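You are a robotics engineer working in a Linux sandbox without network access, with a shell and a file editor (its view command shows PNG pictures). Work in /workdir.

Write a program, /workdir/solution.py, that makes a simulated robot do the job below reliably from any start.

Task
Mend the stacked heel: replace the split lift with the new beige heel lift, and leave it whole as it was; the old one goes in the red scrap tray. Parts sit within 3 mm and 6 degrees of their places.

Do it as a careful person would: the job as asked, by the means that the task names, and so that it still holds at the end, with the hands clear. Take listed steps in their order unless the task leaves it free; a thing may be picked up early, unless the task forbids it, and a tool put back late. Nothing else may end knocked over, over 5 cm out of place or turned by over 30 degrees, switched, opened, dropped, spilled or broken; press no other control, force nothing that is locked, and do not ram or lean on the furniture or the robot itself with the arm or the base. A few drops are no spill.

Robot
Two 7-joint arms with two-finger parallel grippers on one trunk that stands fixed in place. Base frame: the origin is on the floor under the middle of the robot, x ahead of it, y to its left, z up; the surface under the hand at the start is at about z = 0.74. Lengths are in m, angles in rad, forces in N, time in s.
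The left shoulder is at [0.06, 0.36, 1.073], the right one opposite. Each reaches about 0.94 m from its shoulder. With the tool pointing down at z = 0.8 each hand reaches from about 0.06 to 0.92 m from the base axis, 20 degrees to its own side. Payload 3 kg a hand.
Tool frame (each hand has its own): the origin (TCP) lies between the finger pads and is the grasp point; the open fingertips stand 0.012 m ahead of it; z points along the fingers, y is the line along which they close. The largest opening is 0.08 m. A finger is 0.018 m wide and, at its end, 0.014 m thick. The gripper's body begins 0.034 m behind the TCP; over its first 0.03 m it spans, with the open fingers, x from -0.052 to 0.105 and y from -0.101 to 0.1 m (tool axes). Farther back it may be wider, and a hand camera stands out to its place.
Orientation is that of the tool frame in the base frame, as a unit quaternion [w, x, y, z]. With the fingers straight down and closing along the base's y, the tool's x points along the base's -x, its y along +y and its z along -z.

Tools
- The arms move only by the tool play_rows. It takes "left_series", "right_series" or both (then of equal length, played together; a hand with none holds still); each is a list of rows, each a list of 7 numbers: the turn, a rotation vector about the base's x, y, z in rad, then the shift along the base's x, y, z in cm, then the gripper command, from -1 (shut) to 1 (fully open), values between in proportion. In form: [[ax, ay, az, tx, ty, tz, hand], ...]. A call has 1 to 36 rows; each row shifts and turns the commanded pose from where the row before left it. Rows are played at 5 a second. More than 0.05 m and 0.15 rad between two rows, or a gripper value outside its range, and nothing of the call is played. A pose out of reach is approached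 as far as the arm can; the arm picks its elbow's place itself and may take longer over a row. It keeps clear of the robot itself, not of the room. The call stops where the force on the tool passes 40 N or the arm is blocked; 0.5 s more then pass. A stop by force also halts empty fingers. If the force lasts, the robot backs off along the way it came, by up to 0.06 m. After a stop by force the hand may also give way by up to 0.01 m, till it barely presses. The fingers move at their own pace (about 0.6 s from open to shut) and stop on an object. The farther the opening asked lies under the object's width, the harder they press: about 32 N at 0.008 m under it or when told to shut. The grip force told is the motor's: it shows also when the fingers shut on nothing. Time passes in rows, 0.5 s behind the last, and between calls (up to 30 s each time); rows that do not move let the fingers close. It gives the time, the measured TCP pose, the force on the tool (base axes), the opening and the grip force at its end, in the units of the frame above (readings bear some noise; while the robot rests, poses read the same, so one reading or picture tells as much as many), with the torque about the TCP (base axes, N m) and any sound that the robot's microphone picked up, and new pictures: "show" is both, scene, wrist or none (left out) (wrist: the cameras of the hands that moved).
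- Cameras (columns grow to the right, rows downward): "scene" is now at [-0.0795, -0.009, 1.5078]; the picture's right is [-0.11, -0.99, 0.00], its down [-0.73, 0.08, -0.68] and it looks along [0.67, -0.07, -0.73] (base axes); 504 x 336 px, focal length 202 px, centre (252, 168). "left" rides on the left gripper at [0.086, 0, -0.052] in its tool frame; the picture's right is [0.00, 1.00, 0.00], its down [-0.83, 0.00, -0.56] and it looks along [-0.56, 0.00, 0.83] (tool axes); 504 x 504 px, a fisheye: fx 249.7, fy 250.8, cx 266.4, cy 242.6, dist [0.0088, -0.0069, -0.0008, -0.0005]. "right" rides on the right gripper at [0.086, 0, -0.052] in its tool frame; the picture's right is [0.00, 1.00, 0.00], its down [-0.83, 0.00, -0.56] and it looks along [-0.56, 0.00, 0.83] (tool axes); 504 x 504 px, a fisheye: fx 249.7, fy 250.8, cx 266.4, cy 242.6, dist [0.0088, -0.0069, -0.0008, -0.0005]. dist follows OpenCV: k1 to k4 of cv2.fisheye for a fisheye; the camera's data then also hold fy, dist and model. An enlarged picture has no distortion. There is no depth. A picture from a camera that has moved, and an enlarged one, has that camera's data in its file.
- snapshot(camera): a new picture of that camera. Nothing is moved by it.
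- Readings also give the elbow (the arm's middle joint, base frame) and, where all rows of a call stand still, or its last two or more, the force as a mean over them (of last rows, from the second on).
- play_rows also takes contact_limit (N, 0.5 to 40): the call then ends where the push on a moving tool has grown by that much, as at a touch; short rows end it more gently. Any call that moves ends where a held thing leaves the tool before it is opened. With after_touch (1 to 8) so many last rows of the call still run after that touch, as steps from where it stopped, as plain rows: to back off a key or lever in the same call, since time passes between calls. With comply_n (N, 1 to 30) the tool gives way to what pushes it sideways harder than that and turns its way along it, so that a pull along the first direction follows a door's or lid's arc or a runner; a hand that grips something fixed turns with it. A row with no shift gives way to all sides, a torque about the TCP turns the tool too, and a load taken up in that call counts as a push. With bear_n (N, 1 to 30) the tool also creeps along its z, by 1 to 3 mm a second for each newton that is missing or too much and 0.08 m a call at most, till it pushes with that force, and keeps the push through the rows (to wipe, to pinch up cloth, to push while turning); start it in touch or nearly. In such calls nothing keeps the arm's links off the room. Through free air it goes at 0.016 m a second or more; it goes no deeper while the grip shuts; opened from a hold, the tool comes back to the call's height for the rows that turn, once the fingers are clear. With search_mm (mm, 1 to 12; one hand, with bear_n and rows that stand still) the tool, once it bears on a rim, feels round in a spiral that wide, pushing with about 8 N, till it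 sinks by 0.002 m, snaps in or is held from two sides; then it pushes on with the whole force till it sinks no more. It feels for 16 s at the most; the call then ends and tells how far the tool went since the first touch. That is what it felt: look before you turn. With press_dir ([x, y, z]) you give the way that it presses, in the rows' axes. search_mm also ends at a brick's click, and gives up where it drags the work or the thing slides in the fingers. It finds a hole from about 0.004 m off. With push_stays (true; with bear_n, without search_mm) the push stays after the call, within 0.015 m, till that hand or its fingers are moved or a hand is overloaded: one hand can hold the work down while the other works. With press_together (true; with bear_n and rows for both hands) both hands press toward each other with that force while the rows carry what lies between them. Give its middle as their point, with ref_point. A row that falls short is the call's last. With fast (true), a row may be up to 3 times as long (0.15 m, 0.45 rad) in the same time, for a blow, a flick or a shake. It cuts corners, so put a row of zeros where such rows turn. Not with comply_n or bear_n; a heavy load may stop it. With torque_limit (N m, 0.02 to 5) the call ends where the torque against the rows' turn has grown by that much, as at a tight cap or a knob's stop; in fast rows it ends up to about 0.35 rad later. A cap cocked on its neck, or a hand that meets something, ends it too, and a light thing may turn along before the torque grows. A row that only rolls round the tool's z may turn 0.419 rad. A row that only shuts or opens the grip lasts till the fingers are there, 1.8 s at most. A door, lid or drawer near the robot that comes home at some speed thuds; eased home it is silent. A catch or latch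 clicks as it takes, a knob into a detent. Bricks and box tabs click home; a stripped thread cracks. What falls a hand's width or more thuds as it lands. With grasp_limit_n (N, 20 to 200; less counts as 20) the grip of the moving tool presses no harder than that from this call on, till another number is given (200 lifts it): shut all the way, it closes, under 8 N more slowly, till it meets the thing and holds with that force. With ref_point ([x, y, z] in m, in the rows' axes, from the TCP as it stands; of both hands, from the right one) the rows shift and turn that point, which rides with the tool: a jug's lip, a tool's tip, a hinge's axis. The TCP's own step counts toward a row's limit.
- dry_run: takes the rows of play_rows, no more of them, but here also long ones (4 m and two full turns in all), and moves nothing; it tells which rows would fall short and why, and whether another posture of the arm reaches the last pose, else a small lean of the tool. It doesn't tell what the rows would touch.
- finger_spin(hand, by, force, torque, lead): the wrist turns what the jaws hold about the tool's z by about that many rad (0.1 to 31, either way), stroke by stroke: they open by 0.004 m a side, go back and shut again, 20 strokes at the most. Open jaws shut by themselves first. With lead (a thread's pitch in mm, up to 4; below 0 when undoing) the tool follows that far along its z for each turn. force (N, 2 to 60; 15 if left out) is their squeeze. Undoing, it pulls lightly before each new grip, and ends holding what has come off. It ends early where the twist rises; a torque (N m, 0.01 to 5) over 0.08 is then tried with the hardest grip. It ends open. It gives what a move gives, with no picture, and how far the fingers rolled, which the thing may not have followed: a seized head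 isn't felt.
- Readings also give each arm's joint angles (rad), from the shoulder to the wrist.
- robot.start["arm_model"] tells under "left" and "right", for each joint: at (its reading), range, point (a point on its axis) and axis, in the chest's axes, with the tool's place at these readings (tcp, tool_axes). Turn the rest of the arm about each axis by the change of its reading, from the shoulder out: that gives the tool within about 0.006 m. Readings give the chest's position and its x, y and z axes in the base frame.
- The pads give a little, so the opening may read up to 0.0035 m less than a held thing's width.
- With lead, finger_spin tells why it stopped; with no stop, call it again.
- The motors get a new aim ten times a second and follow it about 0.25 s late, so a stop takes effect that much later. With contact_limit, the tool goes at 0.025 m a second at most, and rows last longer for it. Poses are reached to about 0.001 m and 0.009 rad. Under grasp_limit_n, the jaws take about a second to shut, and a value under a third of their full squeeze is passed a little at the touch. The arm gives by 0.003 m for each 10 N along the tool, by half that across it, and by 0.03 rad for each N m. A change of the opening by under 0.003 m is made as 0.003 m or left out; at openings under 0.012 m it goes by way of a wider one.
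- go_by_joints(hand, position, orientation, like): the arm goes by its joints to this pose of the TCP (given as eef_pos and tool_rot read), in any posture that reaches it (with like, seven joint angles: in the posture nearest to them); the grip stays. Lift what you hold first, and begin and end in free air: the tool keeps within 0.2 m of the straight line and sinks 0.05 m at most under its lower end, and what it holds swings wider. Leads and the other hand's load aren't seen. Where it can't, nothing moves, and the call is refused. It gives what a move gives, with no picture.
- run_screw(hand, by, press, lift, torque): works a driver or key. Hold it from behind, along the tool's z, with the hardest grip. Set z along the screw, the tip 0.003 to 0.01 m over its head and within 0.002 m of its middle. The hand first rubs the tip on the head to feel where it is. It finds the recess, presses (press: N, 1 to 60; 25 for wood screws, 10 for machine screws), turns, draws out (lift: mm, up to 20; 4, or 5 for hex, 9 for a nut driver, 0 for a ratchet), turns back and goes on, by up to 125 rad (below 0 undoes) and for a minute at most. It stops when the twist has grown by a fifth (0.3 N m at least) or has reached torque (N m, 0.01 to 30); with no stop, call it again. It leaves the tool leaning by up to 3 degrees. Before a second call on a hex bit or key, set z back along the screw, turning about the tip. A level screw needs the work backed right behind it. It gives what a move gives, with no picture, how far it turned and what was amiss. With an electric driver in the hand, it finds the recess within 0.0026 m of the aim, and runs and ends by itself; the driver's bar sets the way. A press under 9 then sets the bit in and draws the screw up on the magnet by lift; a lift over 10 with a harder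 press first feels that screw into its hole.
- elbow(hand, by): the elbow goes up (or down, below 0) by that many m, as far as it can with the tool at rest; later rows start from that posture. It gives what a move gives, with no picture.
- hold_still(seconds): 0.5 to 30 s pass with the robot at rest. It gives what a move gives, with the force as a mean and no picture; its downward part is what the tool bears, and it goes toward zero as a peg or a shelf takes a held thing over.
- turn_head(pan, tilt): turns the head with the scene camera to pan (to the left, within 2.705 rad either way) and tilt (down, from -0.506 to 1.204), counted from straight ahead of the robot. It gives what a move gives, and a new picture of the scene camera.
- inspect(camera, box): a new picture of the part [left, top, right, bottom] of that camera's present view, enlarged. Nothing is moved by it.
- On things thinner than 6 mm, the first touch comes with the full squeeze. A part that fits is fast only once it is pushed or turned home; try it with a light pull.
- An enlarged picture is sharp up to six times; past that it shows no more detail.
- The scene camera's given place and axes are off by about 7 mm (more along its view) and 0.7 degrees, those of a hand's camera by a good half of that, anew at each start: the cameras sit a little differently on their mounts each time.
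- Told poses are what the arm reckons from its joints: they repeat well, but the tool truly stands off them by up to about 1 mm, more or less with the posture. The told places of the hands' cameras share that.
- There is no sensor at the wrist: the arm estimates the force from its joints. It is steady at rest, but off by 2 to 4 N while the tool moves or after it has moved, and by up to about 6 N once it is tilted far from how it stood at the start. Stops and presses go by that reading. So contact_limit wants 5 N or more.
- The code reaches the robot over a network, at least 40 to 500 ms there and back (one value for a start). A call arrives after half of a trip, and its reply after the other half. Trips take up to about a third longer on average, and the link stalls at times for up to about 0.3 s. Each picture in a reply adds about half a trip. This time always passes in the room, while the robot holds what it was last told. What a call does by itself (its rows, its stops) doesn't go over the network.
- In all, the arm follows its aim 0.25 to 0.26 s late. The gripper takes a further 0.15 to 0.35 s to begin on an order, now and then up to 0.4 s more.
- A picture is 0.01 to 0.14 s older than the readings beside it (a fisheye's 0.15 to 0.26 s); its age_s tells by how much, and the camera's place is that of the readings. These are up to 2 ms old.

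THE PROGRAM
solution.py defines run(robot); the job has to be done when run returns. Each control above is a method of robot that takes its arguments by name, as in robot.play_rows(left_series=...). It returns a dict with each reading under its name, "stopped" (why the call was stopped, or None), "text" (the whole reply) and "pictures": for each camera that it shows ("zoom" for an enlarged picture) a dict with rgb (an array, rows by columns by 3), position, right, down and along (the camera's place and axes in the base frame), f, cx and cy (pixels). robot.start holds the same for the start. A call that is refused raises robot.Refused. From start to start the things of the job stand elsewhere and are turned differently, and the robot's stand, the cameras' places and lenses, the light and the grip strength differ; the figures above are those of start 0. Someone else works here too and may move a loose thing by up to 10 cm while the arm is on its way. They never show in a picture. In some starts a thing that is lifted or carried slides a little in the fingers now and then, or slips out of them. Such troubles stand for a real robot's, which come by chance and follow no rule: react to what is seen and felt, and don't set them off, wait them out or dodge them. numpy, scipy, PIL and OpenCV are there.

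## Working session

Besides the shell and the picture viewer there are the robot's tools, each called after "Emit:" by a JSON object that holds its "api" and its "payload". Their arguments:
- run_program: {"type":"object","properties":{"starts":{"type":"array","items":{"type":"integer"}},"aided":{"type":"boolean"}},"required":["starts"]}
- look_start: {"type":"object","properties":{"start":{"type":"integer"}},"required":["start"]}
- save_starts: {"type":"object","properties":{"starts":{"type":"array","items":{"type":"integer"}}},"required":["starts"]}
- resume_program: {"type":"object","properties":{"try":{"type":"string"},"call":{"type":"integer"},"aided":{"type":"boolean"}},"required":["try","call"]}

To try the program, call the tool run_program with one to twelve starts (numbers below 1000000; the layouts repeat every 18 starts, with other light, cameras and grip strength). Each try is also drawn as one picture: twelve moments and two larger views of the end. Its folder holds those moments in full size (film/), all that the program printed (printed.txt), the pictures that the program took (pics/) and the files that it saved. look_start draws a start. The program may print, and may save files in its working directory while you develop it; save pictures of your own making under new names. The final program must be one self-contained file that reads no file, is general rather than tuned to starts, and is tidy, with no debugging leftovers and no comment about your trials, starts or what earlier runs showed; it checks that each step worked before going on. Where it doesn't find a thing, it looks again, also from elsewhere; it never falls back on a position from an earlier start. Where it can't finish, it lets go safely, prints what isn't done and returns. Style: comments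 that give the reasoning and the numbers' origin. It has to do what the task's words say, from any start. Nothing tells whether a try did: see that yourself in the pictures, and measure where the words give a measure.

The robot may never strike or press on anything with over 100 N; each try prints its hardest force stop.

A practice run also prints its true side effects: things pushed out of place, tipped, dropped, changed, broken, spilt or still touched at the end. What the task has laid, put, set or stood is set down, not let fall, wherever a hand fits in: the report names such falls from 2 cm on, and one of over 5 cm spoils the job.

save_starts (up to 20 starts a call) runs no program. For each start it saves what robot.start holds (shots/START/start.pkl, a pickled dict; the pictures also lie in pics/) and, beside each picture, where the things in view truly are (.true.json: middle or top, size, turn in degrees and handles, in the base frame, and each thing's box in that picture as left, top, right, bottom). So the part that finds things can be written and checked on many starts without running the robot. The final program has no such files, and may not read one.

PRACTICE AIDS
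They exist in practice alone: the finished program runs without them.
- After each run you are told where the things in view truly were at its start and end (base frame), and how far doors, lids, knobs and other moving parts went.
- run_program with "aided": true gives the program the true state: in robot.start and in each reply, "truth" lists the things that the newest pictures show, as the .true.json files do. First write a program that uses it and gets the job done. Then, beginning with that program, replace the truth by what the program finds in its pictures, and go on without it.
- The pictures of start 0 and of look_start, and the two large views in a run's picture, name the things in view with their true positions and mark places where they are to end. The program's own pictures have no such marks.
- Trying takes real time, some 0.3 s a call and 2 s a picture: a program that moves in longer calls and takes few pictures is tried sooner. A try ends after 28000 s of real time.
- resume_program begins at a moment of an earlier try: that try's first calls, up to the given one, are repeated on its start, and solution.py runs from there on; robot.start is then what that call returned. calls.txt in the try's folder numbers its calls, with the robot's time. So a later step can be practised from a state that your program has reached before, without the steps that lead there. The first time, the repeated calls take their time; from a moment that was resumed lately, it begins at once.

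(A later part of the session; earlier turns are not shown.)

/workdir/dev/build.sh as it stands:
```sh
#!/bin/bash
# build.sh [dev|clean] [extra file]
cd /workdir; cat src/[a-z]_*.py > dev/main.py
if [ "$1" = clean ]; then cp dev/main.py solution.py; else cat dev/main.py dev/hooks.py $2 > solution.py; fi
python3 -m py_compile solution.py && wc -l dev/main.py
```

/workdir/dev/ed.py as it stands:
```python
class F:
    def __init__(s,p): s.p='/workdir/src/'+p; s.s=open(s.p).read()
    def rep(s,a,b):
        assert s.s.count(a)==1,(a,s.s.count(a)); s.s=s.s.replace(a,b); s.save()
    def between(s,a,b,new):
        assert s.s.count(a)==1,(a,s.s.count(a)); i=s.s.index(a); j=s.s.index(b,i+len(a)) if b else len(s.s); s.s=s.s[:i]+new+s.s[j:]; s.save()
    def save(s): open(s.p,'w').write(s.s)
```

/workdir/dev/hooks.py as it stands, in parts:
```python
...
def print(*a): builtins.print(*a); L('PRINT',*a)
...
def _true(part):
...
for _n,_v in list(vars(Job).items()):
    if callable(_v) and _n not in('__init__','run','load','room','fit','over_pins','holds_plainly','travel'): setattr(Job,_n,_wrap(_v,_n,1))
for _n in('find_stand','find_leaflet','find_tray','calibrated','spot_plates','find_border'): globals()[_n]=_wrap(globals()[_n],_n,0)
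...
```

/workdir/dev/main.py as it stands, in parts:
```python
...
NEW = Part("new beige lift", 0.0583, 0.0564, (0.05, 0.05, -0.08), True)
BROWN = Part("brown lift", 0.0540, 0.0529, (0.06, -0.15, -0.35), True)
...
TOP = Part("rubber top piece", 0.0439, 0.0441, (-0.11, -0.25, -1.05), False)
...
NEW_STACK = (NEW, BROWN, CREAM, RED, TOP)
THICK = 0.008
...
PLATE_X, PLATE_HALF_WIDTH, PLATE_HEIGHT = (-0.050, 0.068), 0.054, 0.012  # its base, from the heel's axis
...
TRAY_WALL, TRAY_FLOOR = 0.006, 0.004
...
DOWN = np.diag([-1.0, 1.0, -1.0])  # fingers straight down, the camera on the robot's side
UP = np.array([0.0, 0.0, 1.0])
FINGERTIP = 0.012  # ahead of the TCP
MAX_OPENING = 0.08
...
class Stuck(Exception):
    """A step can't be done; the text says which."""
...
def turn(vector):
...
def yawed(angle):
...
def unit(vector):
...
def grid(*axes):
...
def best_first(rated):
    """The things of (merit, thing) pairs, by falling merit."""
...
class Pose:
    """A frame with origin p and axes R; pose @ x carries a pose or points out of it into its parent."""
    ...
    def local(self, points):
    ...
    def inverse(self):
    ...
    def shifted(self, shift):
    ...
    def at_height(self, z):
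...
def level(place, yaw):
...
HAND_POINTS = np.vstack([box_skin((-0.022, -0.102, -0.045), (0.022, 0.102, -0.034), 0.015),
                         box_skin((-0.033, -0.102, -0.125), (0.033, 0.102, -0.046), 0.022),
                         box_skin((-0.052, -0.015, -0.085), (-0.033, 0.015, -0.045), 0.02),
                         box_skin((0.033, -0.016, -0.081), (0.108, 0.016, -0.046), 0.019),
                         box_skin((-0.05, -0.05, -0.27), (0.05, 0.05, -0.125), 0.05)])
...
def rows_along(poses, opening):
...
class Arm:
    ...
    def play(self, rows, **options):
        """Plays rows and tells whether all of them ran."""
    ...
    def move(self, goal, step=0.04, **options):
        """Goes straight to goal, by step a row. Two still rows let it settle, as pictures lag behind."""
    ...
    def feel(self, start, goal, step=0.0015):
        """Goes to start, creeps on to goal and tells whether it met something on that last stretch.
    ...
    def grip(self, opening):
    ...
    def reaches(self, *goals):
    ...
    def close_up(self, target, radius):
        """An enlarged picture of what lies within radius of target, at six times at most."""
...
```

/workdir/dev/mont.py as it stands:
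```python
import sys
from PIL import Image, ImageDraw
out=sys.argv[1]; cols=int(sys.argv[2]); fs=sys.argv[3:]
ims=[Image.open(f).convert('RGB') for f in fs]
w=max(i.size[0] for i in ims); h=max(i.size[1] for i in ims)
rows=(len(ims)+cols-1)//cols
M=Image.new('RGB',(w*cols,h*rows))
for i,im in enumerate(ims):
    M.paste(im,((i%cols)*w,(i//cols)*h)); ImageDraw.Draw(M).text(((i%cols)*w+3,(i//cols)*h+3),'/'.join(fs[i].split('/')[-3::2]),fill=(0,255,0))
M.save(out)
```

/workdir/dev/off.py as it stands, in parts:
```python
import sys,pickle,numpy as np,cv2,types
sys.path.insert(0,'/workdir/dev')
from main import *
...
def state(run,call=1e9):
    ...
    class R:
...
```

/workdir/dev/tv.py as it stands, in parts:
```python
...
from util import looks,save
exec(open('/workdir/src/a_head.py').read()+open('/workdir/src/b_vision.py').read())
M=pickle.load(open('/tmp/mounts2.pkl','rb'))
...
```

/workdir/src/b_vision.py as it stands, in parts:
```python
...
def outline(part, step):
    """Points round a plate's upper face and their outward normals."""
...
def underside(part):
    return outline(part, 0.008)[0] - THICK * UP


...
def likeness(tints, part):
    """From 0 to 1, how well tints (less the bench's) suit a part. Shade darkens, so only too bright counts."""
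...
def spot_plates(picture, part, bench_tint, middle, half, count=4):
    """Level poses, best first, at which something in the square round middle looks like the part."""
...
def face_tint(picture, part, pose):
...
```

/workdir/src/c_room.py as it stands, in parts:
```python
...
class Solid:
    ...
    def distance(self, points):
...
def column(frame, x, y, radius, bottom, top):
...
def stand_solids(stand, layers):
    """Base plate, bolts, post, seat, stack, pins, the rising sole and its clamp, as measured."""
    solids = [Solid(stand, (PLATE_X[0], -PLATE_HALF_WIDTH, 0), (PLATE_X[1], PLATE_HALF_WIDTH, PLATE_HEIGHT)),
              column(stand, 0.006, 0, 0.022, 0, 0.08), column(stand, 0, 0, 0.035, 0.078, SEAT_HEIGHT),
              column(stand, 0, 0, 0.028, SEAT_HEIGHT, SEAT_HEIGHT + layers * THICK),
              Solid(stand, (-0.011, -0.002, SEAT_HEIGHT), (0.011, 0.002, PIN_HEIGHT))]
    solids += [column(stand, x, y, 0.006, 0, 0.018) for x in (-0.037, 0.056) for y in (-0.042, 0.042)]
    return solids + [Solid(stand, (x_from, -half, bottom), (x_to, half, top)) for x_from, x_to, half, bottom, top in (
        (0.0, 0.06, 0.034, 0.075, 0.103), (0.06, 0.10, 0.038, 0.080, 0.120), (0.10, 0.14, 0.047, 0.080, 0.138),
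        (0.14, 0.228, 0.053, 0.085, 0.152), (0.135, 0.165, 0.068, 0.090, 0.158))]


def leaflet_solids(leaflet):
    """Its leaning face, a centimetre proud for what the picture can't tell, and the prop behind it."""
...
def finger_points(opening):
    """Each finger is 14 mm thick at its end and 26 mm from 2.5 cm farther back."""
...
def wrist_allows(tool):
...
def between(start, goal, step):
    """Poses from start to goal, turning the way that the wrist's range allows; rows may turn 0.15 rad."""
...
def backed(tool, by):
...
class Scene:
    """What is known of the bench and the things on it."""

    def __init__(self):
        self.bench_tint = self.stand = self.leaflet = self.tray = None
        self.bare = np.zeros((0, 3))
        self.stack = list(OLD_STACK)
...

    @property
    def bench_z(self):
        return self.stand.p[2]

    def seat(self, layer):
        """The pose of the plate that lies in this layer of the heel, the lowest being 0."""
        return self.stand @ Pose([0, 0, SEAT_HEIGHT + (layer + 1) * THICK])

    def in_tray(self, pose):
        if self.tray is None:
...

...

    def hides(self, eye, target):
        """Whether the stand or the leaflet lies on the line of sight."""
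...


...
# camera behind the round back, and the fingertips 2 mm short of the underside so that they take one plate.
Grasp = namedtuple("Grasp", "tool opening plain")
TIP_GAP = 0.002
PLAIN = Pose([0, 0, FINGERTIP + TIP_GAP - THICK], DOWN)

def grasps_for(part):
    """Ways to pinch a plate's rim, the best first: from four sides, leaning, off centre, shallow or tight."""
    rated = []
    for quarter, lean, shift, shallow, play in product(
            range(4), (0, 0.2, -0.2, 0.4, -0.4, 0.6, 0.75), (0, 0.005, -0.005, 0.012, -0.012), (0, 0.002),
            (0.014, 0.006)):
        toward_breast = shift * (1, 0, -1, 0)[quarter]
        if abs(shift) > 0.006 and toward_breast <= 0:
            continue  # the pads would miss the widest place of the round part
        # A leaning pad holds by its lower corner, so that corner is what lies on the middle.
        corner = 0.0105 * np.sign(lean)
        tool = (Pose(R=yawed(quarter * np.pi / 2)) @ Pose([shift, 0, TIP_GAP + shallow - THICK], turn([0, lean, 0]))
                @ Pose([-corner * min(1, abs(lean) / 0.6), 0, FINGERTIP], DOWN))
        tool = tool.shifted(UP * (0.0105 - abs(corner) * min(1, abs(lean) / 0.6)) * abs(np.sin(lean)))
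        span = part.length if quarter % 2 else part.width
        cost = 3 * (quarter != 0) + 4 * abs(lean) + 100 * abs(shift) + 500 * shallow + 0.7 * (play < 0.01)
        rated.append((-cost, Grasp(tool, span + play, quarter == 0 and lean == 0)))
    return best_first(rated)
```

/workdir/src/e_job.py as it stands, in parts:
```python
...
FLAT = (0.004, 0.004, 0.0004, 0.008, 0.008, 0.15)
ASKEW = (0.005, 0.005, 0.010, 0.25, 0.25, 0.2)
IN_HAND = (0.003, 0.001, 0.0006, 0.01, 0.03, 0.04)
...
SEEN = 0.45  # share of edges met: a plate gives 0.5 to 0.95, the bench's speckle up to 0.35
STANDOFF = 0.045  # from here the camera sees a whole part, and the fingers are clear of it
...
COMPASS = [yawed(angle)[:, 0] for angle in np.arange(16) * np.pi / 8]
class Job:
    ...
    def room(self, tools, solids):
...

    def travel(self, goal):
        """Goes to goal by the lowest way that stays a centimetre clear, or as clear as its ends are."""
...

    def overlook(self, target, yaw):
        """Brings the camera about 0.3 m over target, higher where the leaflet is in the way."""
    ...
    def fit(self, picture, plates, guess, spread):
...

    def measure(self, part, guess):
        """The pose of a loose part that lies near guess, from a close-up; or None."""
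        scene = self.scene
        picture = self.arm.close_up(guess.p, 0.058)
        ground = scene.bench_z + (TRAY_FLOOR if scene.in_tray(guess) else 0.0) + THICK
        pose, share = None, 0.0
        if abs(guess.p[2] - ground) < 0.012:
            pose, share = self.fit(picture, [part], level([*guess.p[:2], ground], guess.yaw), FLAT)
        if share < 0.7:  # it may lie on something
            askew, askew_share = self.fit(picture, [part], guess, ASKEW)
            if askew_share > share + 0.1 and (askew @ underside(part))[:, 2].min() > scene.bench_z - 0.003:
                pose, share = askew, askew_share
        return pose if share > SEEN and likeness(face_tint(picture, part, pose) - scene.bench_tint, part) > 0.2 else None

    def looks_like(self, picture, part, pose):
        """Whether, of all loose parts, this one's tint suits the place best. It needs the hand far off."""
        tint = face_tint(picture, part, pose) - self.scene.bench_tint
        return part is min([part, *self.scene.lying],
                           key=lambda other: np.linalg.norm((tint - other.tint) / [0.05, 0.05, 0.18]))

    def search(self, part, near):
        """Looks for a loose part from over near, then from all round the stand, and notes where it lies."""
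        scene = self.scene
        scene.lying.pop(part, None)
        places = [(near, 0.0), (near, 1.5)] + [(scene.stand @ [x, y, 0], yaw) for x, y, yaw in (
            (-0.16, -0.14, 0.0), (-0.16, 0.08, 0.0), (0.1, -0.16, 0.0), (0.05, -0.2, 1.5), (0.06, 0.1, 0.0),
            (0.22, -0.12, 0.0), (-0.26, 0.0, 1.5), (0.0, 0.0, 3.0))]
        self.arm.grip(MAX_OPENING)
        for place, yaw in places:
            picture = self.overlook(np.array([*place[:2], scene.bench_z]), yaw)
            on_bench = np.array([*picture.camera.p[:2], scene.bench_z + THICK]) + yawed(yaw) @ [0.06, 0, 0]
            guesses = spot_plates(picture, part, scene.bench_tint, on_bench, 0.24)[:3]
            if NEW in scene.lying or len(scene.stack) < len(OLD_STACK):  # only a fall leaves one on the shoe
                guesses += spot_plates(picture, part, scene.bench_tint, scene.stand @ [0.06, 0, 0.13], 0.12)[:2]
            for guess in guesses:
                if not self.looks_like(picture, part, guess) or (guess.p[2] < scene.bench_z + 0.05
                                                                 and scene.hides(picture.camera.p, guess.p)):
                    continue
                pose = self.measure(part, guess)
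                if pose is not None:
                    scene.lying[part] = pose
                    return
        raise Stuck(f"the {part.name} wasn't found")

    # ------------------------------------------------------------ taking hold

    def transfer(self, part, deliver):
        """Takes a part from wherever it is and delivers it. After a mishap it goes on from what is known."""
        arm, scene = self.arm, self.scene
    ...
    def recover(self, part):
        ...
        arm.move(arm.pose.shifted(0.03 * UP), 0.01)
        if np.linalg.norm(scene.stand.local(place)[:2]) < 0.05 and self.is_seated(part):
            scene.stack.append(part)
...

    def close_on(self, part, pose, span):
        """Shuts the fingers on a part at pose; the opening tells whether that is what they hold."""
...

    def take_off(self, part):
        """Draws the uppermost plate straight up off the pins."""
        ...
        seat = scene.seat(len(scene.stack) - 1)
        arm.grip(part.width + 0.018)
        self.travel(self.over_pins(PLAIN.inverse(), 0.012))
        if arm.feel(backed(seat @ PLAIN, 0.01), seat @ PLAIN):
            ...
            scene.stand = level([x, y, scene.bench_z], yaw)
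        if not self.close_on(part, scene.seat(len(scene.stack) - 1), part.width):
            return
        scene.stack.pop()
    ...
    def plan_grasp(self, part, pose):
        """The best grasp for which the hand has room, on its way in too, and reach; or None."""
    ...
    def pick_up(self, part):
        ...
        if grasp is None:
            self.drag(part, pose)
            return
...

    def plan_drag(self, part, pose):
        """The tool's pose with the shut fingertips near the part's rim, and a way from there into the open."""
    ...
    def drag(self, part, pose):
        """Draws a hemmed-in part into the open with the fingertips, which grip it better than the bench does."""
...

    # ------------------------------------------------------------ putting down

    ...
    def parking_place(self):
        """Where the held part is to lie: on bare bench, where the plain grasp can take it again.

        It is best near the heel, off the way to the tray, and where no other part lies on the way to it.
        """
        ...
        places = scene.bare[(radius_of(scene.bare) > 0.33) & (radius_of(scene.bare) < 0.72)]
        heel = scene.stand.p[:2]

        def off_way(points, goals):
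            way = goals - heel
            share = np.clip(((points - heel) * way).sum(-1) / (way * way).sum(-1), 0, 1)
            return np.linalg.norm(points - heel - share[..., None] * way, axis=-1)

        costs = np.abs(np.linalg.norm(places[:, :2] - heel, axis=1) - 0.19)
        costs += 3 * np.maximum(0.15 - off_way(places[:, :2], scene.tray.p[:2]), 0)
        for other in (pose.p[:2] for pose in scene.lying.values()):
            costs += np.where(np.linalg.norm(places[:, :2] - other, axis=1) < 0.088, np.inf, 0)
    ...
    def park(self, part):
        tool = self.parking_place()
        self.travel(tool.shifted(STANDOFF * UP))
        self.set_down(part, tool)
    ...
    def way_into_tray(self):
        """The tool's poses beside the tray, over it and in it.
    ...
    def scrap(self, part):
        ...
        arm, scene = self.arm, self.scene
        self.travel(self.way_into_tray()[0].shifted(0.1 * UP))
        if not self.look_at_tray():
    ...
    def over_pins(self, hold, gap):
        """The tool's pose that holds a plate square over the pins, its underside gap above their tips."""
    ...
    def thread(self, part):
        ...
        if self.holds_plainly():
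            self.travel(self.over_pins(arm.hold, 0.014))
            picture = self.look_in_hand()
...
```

View /tmp/v.png

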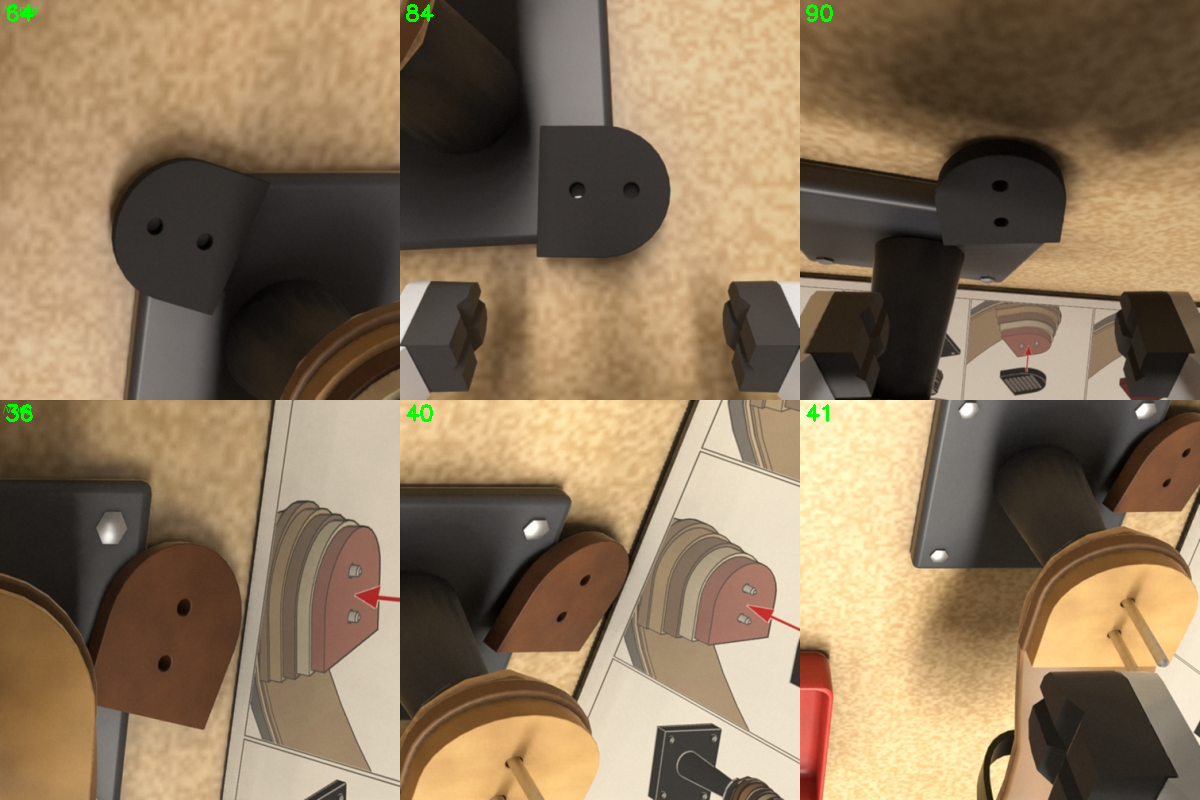

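```bash
cd /workdir; cp -r src /tmp/src_before_push; cat > /tmp/e5.py <<'EOF'
import sys; sys.path.insert(0,'/workdir/dev')
from ed import F
j=F('e_job.py'); b=F('b_vision.py'); c=F('c_room.py')
c.rep('"""Base plate, bolts, post,','"""Base plate, post,')
c.rep("    solids += [column(stand, x, y, 0.006, 0, 0.018) for x in (-0.037, 0.056) for y in (-0.042, 0.042)]\n","")
c.rep('''    def in_tray(self, pose):''','''    @property
    def gate(self):
        """The place behind the heel where the hand can rise past the seat with 2 cm to spare."""
        return self.stand @ [-0.11, 0, 0]

    def off_axis(self, place):
        return np.linalg.norm(place[:2] - self.stand.p[:2])

    def in_tray(self, pose):''')
c.rep('''    def hides(self, eye, target):''','''    def landed(self, part, pose, eye):
        """The pose moved along the line of sight, which a picture hardly fixes, till the part rests on
        the bench or on something low."""
        shifts = np.arange(0.04, -0.04, -0.0005)[:, None] * (eye - pose.p) / (eye[2] - pose.p[2])
        points = pose @ underside(part) + shifts[:, None]
        gaps = [solid.distance(points) for solid in self.solids(part) if solid.frame.p[2] < self.bench_z + 0.03]
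        sunk = np.min([points[..., 2] - self.bench_z, *gaps], (0, 2)) < -0.001
        return pose.shifted(shifts[max(np.argmax(sunk) - 3, 0)])

    def hides(self, eye, target):''')
b.rep("return outline(part, 0.008)[0] - THICK * UP","return outline(part, 0.004)[0] - THICK * UP")
j.between('''    def travel(self, goal):''','''    def overlook(''','''    def way(self, start, goal):
        """Poses up to goal along the lowest way that stays a centimetre clear, or as clear as its ends are."""
        solids = self.scene.solids()
        wanted = min(0.01, self.room([start, goal], solids) - 0.001)
        for height in (0.0, *(self.scene.bench_z + np.arange(0.1, 0.4, 0.03))):
            corners = [start, *(end.at_height(height) for end in (start, goal) if end.p[2] < height), goal]
            legs = list(zip(corners, corners[1:]))
            if self.room([pose for leg in legs for pose in between(*leg, 0.015)], solids) > wanted:
                break
        return [pose for leg in legs for pose in between(*leg, 0.03)[1:]]

    def travel(self, *goals):
        poses = [self.arm.pose]
        for goal in goals:
            poses += self.way(poses[-1], goal)
        if not self.arm.play(rows_along(poses + poses[-1:] * 2, self.arm.opening)):
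            raise Blocked

    def carry(self, goal):
        """Carries the held part low over the bench, and up or down only behind the heel, so that it
        has no long fall and doesn't land under the shoe if it slips."""
        scene, here = self.scene, self.arm.pose
        leaving, arriving = (scene.off_axis(end.p) < 0.03 for end in (here, goal))
        if leaving == arriving:
            return self.travel(goal)
        top = here if leaving else goal
        high = Pose([*scene.gate[:2], top.p[2]], top.R)
        low = high.at_height(scene.bench_z + FINGERTIP + STANDOFF)
        self.travel(*((high, low) if leaving else (low, high)), goal)

''')
j.between('''    def measure(self, part, guess):''','''    def looks_like(''','''    def measure(self, part, guess):
        """The pose of a loose part that lies near guess, from a close-up; or None."""
        scene = self.scene
        picture = self.arm.close_up(guess.p, 0.058)
        eye, low = picture.camera.p, guess.p[2] < scene.bench_z + 0.06
        ground = scene.bench_z + (TRAY_FLOOR if scene.in_tray(guess) else 0.0) + THICK
        pose, share = self.fit(picture, [part], level([*guess.p[:2], ground], guess.yaw), FLAT) if low else (None, 0)
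        if share < 0.75:
            # It may be propped up on something. A free fit meets foreign edges more easily, so it must do better.
            def refit(start):
                return self.fit(picture, [part], scene.landed(part, start, eye) if low else start, PROPPED)

            starts = [guess] + [Pose(guess.p, turn(0.3 * axis) @ yawed(guess.yaw)) for axis in COMPASS[::2]]
            propped, propped_share = refit(max(map(refit, starts), key=lambda fit: fit[1])[0])
            if propped_share > max(share + 0.1, 0.6 if low else 0.75):
                pose, share = propped, propped_share
        return pose if share > SEEN and likeness(face_tint(picture, part, pose) - scene.bench_tint, part) > 0.2 else None

''')
j.rep("ASKEW = (0.005, 0.005, 0.010, 0.25, 0.25, 0.2)","PROPPED = (0.004, 0.004, 0.002, 0.12, 0.12, 0.15)")
j.between('''    def search(self, part, near):''','''    # ------------------------------------------------------------ taking hold''','''    def search(self, part, near):
        """Looks for a loose part from over near, then from all round the stand, and notes where it lies.

        The shoe comes last: a part seldom stays on it, and the stack there looks much like one.
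        """
        scene = self.scene
        scene.lying.pop(part, None)
        places = [(near, 0.0), (near, 1.5)] + [(scene.stand @ [x, y, 0], yaw) for x, y, yaw in (
            (-0.16, -0.14, 0.0), (-0.16, 0.08, 0.0), (0.1, -0.16, 0.0), (0.05, -0.2, 1.5), (0.06, 0.1, 0.0),
            (0.22, -0.12, 0.0), (-0.26, 0.0, 1.5), (0.0, 0.0, 3.0))]
        self.arm.grip(MAX_OPENING)
        for on_shoe, (place, yaw) in product((False, True), places):
            picture = self.overlook(np.array([*place[:2], scene.bench_z]), yaw)
            eye = picture.camera.p
            if on_shoe:
                guesses = spot_plates(picture, part, scene.bench_tint, scene.stand @ [0.06, 0, 0.13], 0.12)
            else:
                middle = np.array([*eye[:2], scene.bench_z + THICK]) + yawed(yaw) @ [0.06, 0, 0]
                guesses = [guess for guess in spot_plates(picture, part, scene.bench_tint, middle, 0.24)
                           if not scene.hides(eye, guess.p)]
            for guess in guesses:
                pose = self.measure(part, guess) if self.looks_like(picture, part, guess) else None
                if pose and not (on_shoe and scene.off_axis(pose.p) < 0.015 and pose.tilt < 0.2):
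                    scene.lying[part] = pose
                    return
        raise Stuck(f"the {part.name} wasn't found")

''')
j.rep("np.linalg.norm(scene.stand.local(place)[:2]) < 0.05","scene.off_axis(place) < 0.05")
j.rep("self.drag(part, pose)","self.push_out(part, pose)")
j.between('''    def plan_drag(self, part, pose):''','''    # ------------------------------------------------------------ putting down''','''    def plan_push(self, part, pose):
        """The tool's poses before and after a push with the shut fingertips that brings the part into the open."""
        scene, others, ways = self.scene, self.scene.solids(part), []
        for out in COMPASS:
            path = pose.p + np.linspace(0, 0.07, 15)[:, None] * out
            gaps = np.min([solid.distance(path) for solid in others], 0)
            # The part must stay on the bench and come no nearer to the post than it is.
            if (np.linalg.norm(scene.bare[:, :2] - path[-1, :2], axis=1).min() < 0.05
                    and scene.off_axis(path[1]) > scene.off_axis(path[0]) - 0.001):
                ways.append((gaps[-1] + 3 * (gaps.min() - gaps[0]), out))
        rim = pose @ outline(part, 0.002)[0]
        away = unit((pose.p - scene.stand @ [max(scene.stand.local(pose.p)[0], 0), 0, 0]) * [1, 1, 0])
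        for out, lean, aside, yaw in product(best_first(ways), (0.0, 0.2, 0.35, 0.5, 0.6, 0.7),
                                             (0.0, 0.008, -0.008, 0.015, -0.015), np.arange(24) * np.pi / 12):
            axes = turn(lean * np.cross(UP, away)) @ yawed(yaw) @ DOWN
            tips = finger_points(0.0) @ axes.T
            lowest = tips[tips[:, 2] < tips[:, 2].min() + 0.001].mean(0)
            behind = pose.p + aside * np.cross(UP, out) - 0.025 * out
            contact = rim[np.argmin(np.linalg.norm(rim - behind, axis=1))] - 0.005 * UP
            start, end = (Pose(contact + by * out - lowest, axes) for by in (-0.024, 0.07))
            if (wrist_allows(start) and scene.room([start, backed(start, 0.025)], 0.0, scene.solids()) > 0
                    and scene.room(between(start, end, 0.012), 0.0, others) > 0
                    and self.arm.reaches(backed(start, 0.025), start, end)):
                return start, end
        raise Stuck(f"there is no room to take the {part.name}")

    def push_out(self, part, pose):
        """Pushes a hemmed-in part to where the fingers can get round it."""
        arm = self.arm
        start, end = self.plan_push(part, pose)
        arm.grip(0.0)
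        self.travel(backed(start, 0.025))
        del self.scene.lying[part]
        if not arm.feel(backed(start, 0.015), start):
            arm.move(end, 0.005, contact_limit=10)
        arm.move(backed(arm.pose, 0.015), 0.005)

''')
j.rep('''        It is best near the heel, off the way to the tray, and where no other part lies on the way to it.''','''        It is best near the gate, off the way to the tray, and where no other part lies on the way to it.''')
j.rep('''        heel = scene.stand.p[:2]

        def off_way(points, goals):
            way = goals - heel
            share = np.clip(((points - heel) * way).sum(-1) / (way * way).sum(-1), 0, 1)
            return np.linalg.norm(points - heel - share[..., None] * way, axis=-1)

        costs = np.abs(np.linalg.norm(places[:, :2] - heel, axis=1) - 0.19)
        costs += 3 * np.maximum(0.15 - off_way(places[:, :2], scene.tray.p[:2]), 0)
''','''        gate = scene.gate[:2]

        def off_way(points, goals):
            way = goals - gate
            share = np.clip(((points - gate) * way).sum(-1) / ((way * way).sum(-1) + 1e-9), 0, 1)
            return np.linalg.norm(points - gate - share[..., None] * way, axis=-1)

        costs = np.abs(np.linalg.norm(places[:, :2] - gate, axis=1) - 0.12)
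        costs += 3 * np.maximum(0.1 - off_way(places[:, :2], scene.tray.p[:2]), 0)
''')
j.rep('''        tool = self.parking_place()
        self.travel(tool.shifted(STANDOFF * UP))''','''        tool = self.parking_place()
        self.carry(tool.shifted(STANDOFF * UP))''')
j.rep("self.travel(self.way_into_tray()[0].shifted(0.1 * UP))","self.carry(self.way_into_tray()[0].shifted(0.1 * UP))")
j.rep("            self.travel(self.over_pins(arm.hold, 0.014))","            self.carry(self.over_pins(arm.hold, 0.014))")
EOF
python3 /tmp/e5.py; sed -i "s/'holds_plainly','travel'/'holds_plainly','travel','way','carry'/" dev/hooks.py; sed -i "s/>drag/>push_out/; s/%d:drag/%d:push/" dev/summ.py; dev/build.sh dev
cat > dev/cover.py <<'EOF'
import sys,time; sys.path.insert(0,'/workdir/dev')
from off import *
from scipy.optimize import linprog
def rest(sc,part,x,y,yaw):
    u=underside(part); u=np.vstack([u*[k,k,0] for k in(1,.8,.6,.4,.2,0)]); w=u@yawed(yaw).T; P=w+[x,y,0]
    h=np.where((P[:,0]>PLATE_X[0])&(P[:,0]<PLATE_X[1])&(abs(P[:,1])<PLATE_HALF_WIDTH),PLATE_HEIGHT,0)
    if np.hypot(P[:,0]-0.006,P[:,1]).min()<0.022: return None
    z,a,b=linprog([1,0,0],A_ub=-np.c_[np.ones(len(w)),w[:,:2]],b_ub=-h,bounds=[(None,None)]*3).x
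    n=unit(np.array([-a,-b,1])); R=turn(np.cross(UP,n))@yawed(yaw)
    return sc.stand@Pose(np.array([x,y,z])+THICK*n,R)
if __name__=='__main__':
  rng=np.random.default_rng(1); ims=[]
  for run in sys.argv[1:]:
    job=state(run,60); sc=job.scene; sc.lying={}; job.arm.held=None; sc.stack=list(NEW_STACK[:2])
    im=np.full((500,500,3),255,np.uint8); px=lambda x,y:(int(250-y*1600),int(250-x*1600))
    g=grid(np.linspace(.156,-.156,500),np.linspace(.156,-.156,500),[0.])
    for z,c in((0.1,220),(0.004,150),(0.03,90)): im[np.min([s.distance(sc.stand@(g+[0,0,z])) for s in sc.solids()],0).reshape(500,500)<0]=c
    cnt={}; T=0
    for x,y in grid(np.arange(-0.105,0.07,0.02),np.arange(-0.11,0.111,0.02)):
        part=[BROWN,TOP,NEW][rng.integers(3)]; pose=rest(sc,part,x,y,rng.uniform(-3.14,3.14))
        if pose is None or min(s.distance(pose@underside(part)).min() for s in leaflet_solids(sc.leaflet))<-0.01: continue
        sc.lying={part:pose}; t=time.time(); gr=job.plan_grasp(part,pose); k='grasp'
        if gr is None:
            try: a,b=job.plan_push(part,pose); k='push'; d=sc.stand.R.T@unit(b.p-a.p); cv2.line(im,px(x,y),px(x+0.012*d[0],y+0.012*d[1]),(255,0,0),2)
            except Stuck: k='none'
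        elif gr.tool.tilt<np.pi-0.5: k='steep'
        T=max(T,time.time()-t); cnt[k]=cnt.get(k,0)+1
        cv2.circle(im,px(x,y),5,dict(grasp=(0,160,0),steep=(0,200,200),push=(255,0,0),none=(0,0,255))[k],-1)
    print(run,cnt,'%.1fs'%T); ims.append(im)
  cv2.imwrite('/tmp/v.png',np.hstack(ims))
EOF
time python3 dev/cover.py 030_start21 030_start22
```

```text
1471 dev/main.py
Still running in the background as job /tmp/bash_jobs.1000/1a4b279f7e38 (pid 4909).
```

View /tmp/v.png

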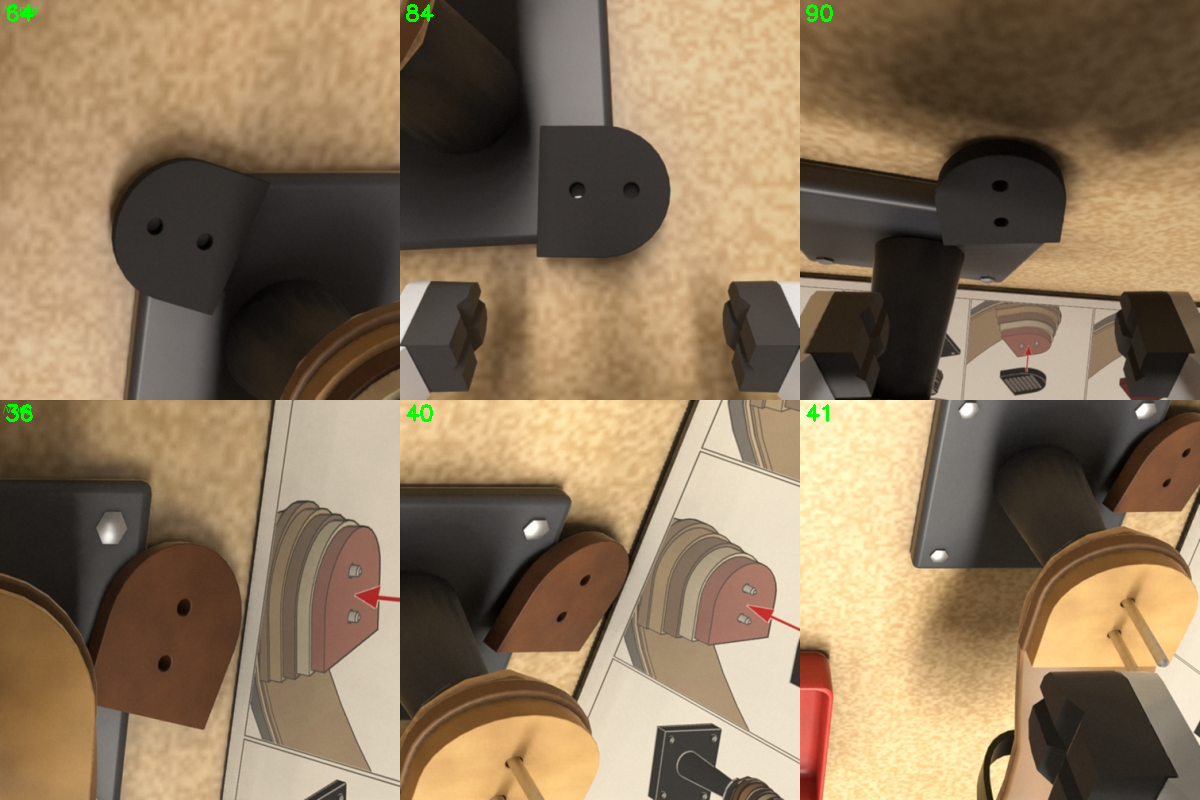

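```bash
cd /workdir; kill -- -$(cat /tmp/bash_jobs.1000/1a4b279f7e38/pid); cat /tmp/bash_jobs.1000/1a4b279f7e38/stdout; cat > /tmp/p.py <<'EOF'
import sys,time; sys.path.insert(0,'/workdir/dev')
from off import *
job=state('030_start21',60); sc=job.scene; S=sc.solids(); t=sc.stand@Pose([-0.1,0,0.05],DOWN)
print(len(S),len(HAND_POINTS),len(finger_points(0.)))
t0=time.time()
for i in range(200): sc.room([t],0.0,S)
print((time.time()-t0)/200)
t0=time.time()
for i in range(200): finger_points(0.0)
print((time.time()-t0)/200)
EOF
python3 /tmp/p.py
```

```text
1471 dev/main.py
21 414 108
0.00160927414894104
0.00018405675888061524
```

```bash
cd /workdir; sed -i "s#cv2.imwrite('/tmp/v.png',np.hstack(ims))#cv2.imwrite('/tmp/cov_%s.png'%run,np.hstack(ims))#; s/np.arange(-0.105,0.07,0.02),np.arange(-0.11,0.111,0.02)/np.arange(-0.085,0.06,0.02),np.arange(-0.09,0.091,0.02)/" dev/cover.py; export OMP_NUM_THREADS=1; (timeout 560 python3 dev/cover.py 030_start21 & timeout 560 python3 dev/cover.py 030_start22; wait); python3 dev/mont.py /tmp/v.png 2 /tmp/cov_030_start21.png /tmp/cov_030_start22.png
```

```text
030_start21 {'grasp': 19, 'none': 21, 'steep': 4, 'push': 2} 19.4s
030_start22 {'grasp': 31, 'steep': 7, 'none': 18, 'push': 4} 18.0s
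```

View /tmp/v.png

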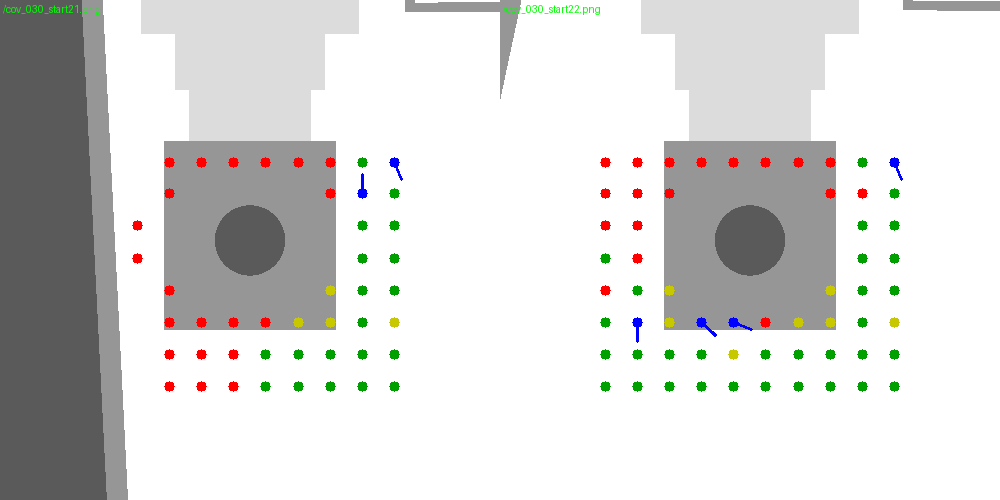

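```bash
cd /workdir; cat > /tmp/e6.py <<'EOF'
import sys; sys.path.insert(0,'/workdir/dev')
from ed import F
j=F('e_job.py'); b=F('b_vision.py'); c=F('c_room.py')
c.rep('Grasp = namedtuple("Grasp", "tool opening plain")','Grasp = namedtuple("Grasp", "tool span opening")')
c.between('def grasps_for(part):',None,'''def grasps_for(part):
    """Ways to pinch a plate's rim, the best first: from any side, leaning, off centre, shallow or tight."""
    rated = []
    for heading, shift, lean in product(range(16), (0, 0.005, -0.005, 0.012, -0.012),
                                        (0, 0.2, -0.2, 0.4, -0.4, 0.6, 0.75)):
        frame = Pose(R=yawed(heading * np.pi / 8))
        along, across, _ = frame.local(outline(part, 0.001)[0]).T
        # The pads have to meet the part at its widest, and a leaning pad is in effect narrower.
        met = across[np.abs(along - shift) < 0.008 - 0.005 * abs(lean)]
        if np.ptp(met) < np.ptp(across) - 0.0015:
            continue
        # A leaning pad holds by its lower corner, so that corner is what lies on the middle.
        corner = 0.0105 * np.clip(lean / 0.6, -1, 1)
        lift = (0.0105 - abs(corner)) * abs(np.sin(lean)) + TIP_GAP - THICK
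        tool = (frame @ Pose([shift, (met.max() + met.min()) / 2, lift], turn([0, lean, 0]))
                @ Pose([-corner, 0, FINGERTIP], DOWN))
        cost = 3 * (heading != 0) + 1.5 * (heading % 4 != 0) + 4 * abs(lean) + 100 * abs(shift)
        for shallow, play in product((0, 0.002), (0.012, 0.006)):
            rated.append((-cost - 500 * shallow - 0.7 * (play < 0.01),
                          Grasp(tool.shifted(shallow * UP), np.ptp(met), np.ptp(across) + play)))
    return best_first(rated)
''')
j.between('''    def close_on(self, part, pose, span):''','''    def take_off(''','''    def close_on(self, part, pose, grasp):
        """Shuts the fingers on a part at pose; the opening tells whether that is what they hold."""
        arm = self.arm
        arm.grip(0.0)
        # The pads give by up to 3.5 mm, and a part that is pinched aslant may turn to its narrowest.
        if not part.width - 0.0045 < arm.width < grasp.span + 0.0015:
            arm.grip(grasp.opening)
            return False
        arm.held, arm.hold = part, arm.pose.inverse() @ pose
        arm.hold.p[1] = grasp.tool.inverse().p[1]  # the fingers centre it
        return True

''')
j.rep('''        arm.grip(part.width + 0.018)
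        self.travel(self.over_pins''','''        grasp = Grasp(PLAIN, part.width, part.width + 0.018)
        arm.grip(grasp.opening)
        self.travel(self.over_pins''')
j.rep("scene.seat(len(scene.stack) - 1), part.width):","scene.seat(len(scene.stack) - 1), grasp):")
j.rep('''not self.close_on(
                part, seen, np.ptp((grasp.tool.local(outline(part, 0.002)[0]))[:, 1])):''','''not self.close_on(part, seen, grasp):''')
EOF
python3 /tmp/e6.py; dev/build.sh dev; python3 - <<'EOF'
s=open('/workdir/dev/cover.py').read()
s=s.replace("            except Stuck: k='none'","""            except Stuck: k='none'
            dr=drag(job,part,pose)
            if dr: cv2.circle(im,px(x,y),9,(255,0,255) if dr>0.4 else (0,0,0),1+(dr<0.01))""")
s=s.replace("if __name__","""def drag(self,part,pose):
    scene=self.scene; solids=scene.solids(part)
    away=unit((pose.p - scene.stand @ [max(scene.stand.local(pose.p)[0], 0), 0, 0]) * [1, 1, 0])
    for lean,out,yaw in product((0.001,0.2,0.35,0.5,0.7),[yawed(a)@away for a in(0,.6,-.6,1.2,-1.2)],np.arange(24)*np.pi/12):
        axes=turn(lean*np.cross(UP,out))@yawed(yaw)@DOWN
        tips=finger_points(0.0)@axes.T; lowest=tips[tips[:,2]<tips[:,2].min()+0.001].mean(0)
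        tool=Pose(pose@(0.3*part.width*unit(out@pose.R*[1,1,0]))-lowest,axes)
        if wrist_allows(tool) and scene.room([tool,backed(tool,0.025)],0.0,solids)>0: return lean
if __name__""")
open('/workdir/dev/cover.py','w').write(s)
EOF
export OMP_NUM_THREADS=1; (timeout 560 python3 dev/cover.py 030_start21 & timeout 560 python3 dev/cover.py 030_start22; wait); python3 dev/mont.py /tmp/v.png 2 /tmp/cov_030_start21.png /tmp/cov_030_start22.png
```

```text
1473 dev/main.py
030_start21 {'grasp': 22, 'steep': 7, 'none': 17} 19.5s
030_start22 {'grasp': 35, 'steep': 8, 'none': 16, 'push': 1} 19.6s
```

View /tmp/v.png

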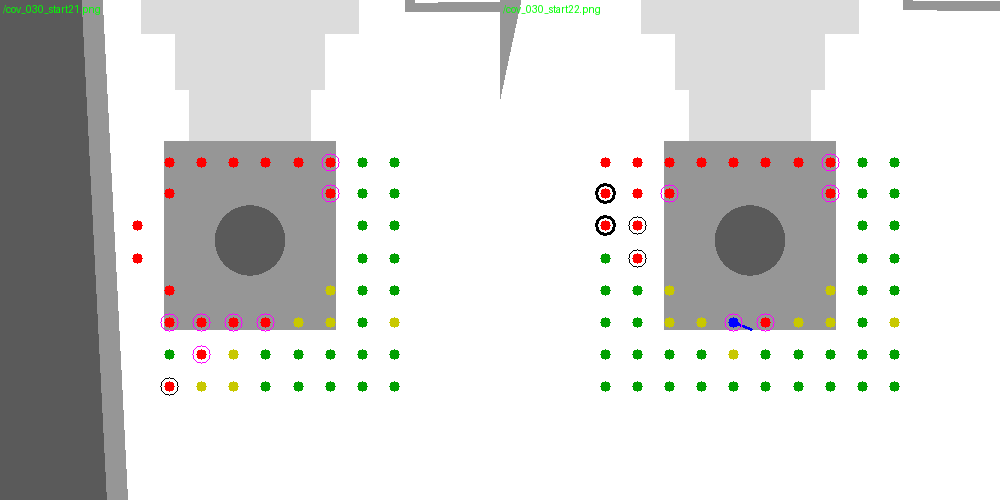

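```bash
cd /workdir; grep -n -A2 ">transfer split" runs/028_start16/log.txt | cut -c1-80;  grep -n -B6 ">transfer split" runs/028_start16/log.txt | cut -c1-80; cat > /tmp/c.py <<'EOF'
arm.grip(0.0)
for part in (BROWN,TOP):
    sign=1
    for lean,axis,force in ((0,0,6),(0.35,0,6),(0.35,1,6),(0.7,0,6),(0.7,0,2),(0.45,0.5,6)):
        job.overlook(scene.lying[part].p,0.0); t=_true(part); p=np.array(t['centre'])+[0,0,0.004]
        out=np.array([-1.,0,0]); axes=turn(lean*np.cross(UP,out))@yawed(axis*np.pi/2)@DOWN
        tips=finger_points(0.0)@axes.T; lowest=tips[tips[:,2]<tips[:,2].min()+0.001].mean(0)
        tool=Pose(p-lowest,axes); job.travel(backed(tool,0.03))
        hit=arm.feel(backed(tool,0.012),tool.shifted(-0.006*UP)); dz=arm.pose.p[2]-tool.p[2]
        arm.move(arm.pose.shifted([0,0.02*sign,0]),0.004,bear_n=force,press_dir=[0,0,-1]); arm.move(arm.pose.shifted(0.04*UP))
        job.overlook(scene.lying[part].p,0.0); q=np.array(_true(part)['centre'])
        print(part.name,lean,axis,force,hit,'dz %.1f'%(dz*1e3),'moved',np.round((q-p)[:2]*1e3*sign)); sign=-sign
EOF
```

```text
162:>transfer split lift 
163-  >take_off split lift
164-    #90 t184.9 r 1  T(0.3811 -0.1094 0.7990 y0 t0) w0.0743 F [0.1, 0.2, 0.0]
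156-      #87 t180.7 r 1  T(0.3815 -0.1083 0.7539 y0 t0) w0.0593 F [1.2, 1.2, -3
157-      #88 t183.0 r 7  T(0.3811 -0.1094 0.7991 y0 t0) w0.0593 F [0.2, 0.3, 0.
158-      >measure brown lift P(0.3811 -0.1084 0.7477 y0.5 t0.0)
159-        FIT014 brown lift 1 ['FLAT'] P(0.3816 -0.1107 0.7478 y0.5 t0.1) q0.9
160-      <measure P(0.3816 -0.1107 0.7478 y0.5 t0.1)
161-  <park True
162:>transfer split lift 
```

```bash
cd /workdir; python3 dev/resume.py 028_start16 88 /tmp/c.py 2
```

```text
1473 dev/main.py
```

Emit:
{"api": "resume_program", "payload": {"try": "028_start16", "call": 88, "aided": true}}

```text
start 16: the program ran to its end; ended at 392 s after 111 calls; force stops 0; side effects: none; picture: runs/031_start16/film.png
truly, at the start (base frame, m): heel lift middle [0.426, 0.004, 0.744], turned -154.0 degrees; heel lift middle [0.57, 0.02, 0.852], turned 0.0 degrees; heel lift middle [0.57, 0.02, 0.86], turned 0.0 degrees; heel lift middle [0.57, 0.02, 0.868], turned 0.0 degrees; rubber top piece middle [0.57, 0.02, 0.876], turned 0.0 degrees; split lift middle [0.57, 0.02, 0.844], turned 0.0 degrees; red scrap tray top [0.79, -0.13, 0.744], turned 0.0 degrees; heel leaflet middle [0.694, 0.268, 0.873], turned -11.0 degrees
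truly, at the end (base frame, m): heel lift middle [0.426, 0.004, 0.744], turned -154.0 degrees; heel lift middle [0.386, -0.108, 0.744], turned 0.0 degrees; heel lift middle [0.395, 0.101, 0.744], turned 0.0 degrees; heel lift middle [0.471, -0.14, 0.744], turned 0.0 degrees; rubber top piece middle [0.577, -0.165, 0.744], turned 0.0 degrees; split lift middle [0.57, 0.02, 0.844], turned 0.0 degrees; red scrap tray top [0.79, -0.13, 0.744], turned 0.0 degrees; scrap tray middle [0.79, -0.13, 0.755], turned 0.0 degrees; ankle strap middle [0.995, -0.155, 0.778], turned 0.0 degrees
brown lift 0 0 6 True dz 0.0 moved [ 1. 20.]
brown lift 0.35 0 6 True dz -0.1 moved [-1. 19.]
brown lift 0.35 1 6 True dz 0.0 moved [ 0. 19.]
brown lift 0.7 0 6 True dz 0.6 moved [-1.  3.]
brown lift 0.7 0 2 True dz -0.7 moved [1. 5.]
brown lift 0.45 0.5 6 True dz -0.5 moved [-1. 18.]
rubber top piece 0 0 6 True dz 0.2 moved [ 1. 11.]
rubber top piece 0.35 0 6 True dz -0.5 moved [-0.  7.]
rubber top piece 0.35 1 6 True dz -0.1 moved [ 1. 14.]
rubber top piece 0.7 0 6 True dz 7.1 moved [-0. -0.]
rubber top piece 0.7 0 2 True dz 8.5 moved [0. 0.]
rubber top piece 0.45 0.5 6 True dz -0.2 moved [-0. 14.]
```

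```bash
cd /workdir; sed -i 's/in ((0,0,6),(0.35,0,6),(0.35,1,6),(0.7,0,6),(0.7,0,2),(0.45,0.5,6)):/in (((0.55,2,6),(0.7,2,6),(0.7,1.8,6),(0.7,2,2)) if part is BROWN else ((0,0,2),(0,0,12),(0.55,2,6),(0.7,2,6),(0.7,1.8,6),(0.7,2,2),(0.7,2,12))):/; s/out=np.array(\[-1.,0,0\]); axes=turn(lean\*np.cross(UP,out))@yawed(axis\*np.pi\/2)@DOWN/out=np.array([0,-1.,0]); axes=turn(lean*np.cross(UP,out))@yawed((axis-1)*np.pi\/2+np.pi*(axis>1))@DOWN/' /tmp/c.py; sed -i 's/yawed((axis-1)\*np.pi\/2+np.pi\*(axis>1))/yawed(axis*np.pi\/2+np.pi\/2*(axis>1))/; s/out=np.array(\[0,-1.,0\])/out=np.array([-0.7071,-0.7071,0])/; s/np.pi\/2\*(axis>1)/np.pi\/4*(axis>1)/' /tmp/c.py; sed -i 's/tool=Pose(p-lowest,axes); job.travel/tool=Pose(p-lowest,axes); L("room",scene.room([tool],0.0,scene.solids(part)),wrist_allows(tool)); job.travel/' /tmp/c.py; cat /tmp/c.py; python3 dev/resume.py 028_start16 88 /tmp/c.py 2
```

```text
arm.grip(0.0)
for part in (BROWN,TOP):
    sign=1
    for lean,axis,force in (((0.55,2,6),(0.7,2,6),(0.7,1.8,6),(0.7,2,2)) if part is BROWN else ((0,0,2),(0,0,12),(0.55,2,6),(0.7,2,6),(0.7,1.8,6),(0.7,2,2),(0.7,2,12))):
        job.overlook(scene.lying[part].p,0.0); t=_true(part); p=np.array(t['centre'])+[0,0,0.004]
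        out=np.array([-0.7071,-0.7071,0]); axes=turn(lean*np.cross(UP,out))@yawed(axis*np.pi/2+np.pi/4*(axis>1))@DOWN
        tips=finger_points(0.0)@axes.T; lowest=tips[tips[:,2]<tips[:,2].min()+0.001].mean(0)
        tool=Pose(p-lowest,axes); L("room",scene.room([tool],0.0,scene.solids(part)),wrist_allows(tool)); job.travel(backed(tool,0.03))
        hit=arm.feel(backed(tool,0.012),tool.shifted(-0.006*UP)); dz=arm.pose.p[2]-tool.p[2]
        arm.move(arm.pose.shifted([0,0.02*sign,0]),0.004,bear_n=force,press_dir=[0,0,-1]); arm.move(arm.pose.shifted(0.04*UP))
        job.overlook(scene.lying[part].p,0.0); q=np.array(_true(part)['centre'])
        print(part.name,lean,axis,force,hit,'dz %.1f'%(dz*1e3),'moved',np.round((q-p)[:2]*1e3*sign)); sign=-sign
1473 dev/main.py
```

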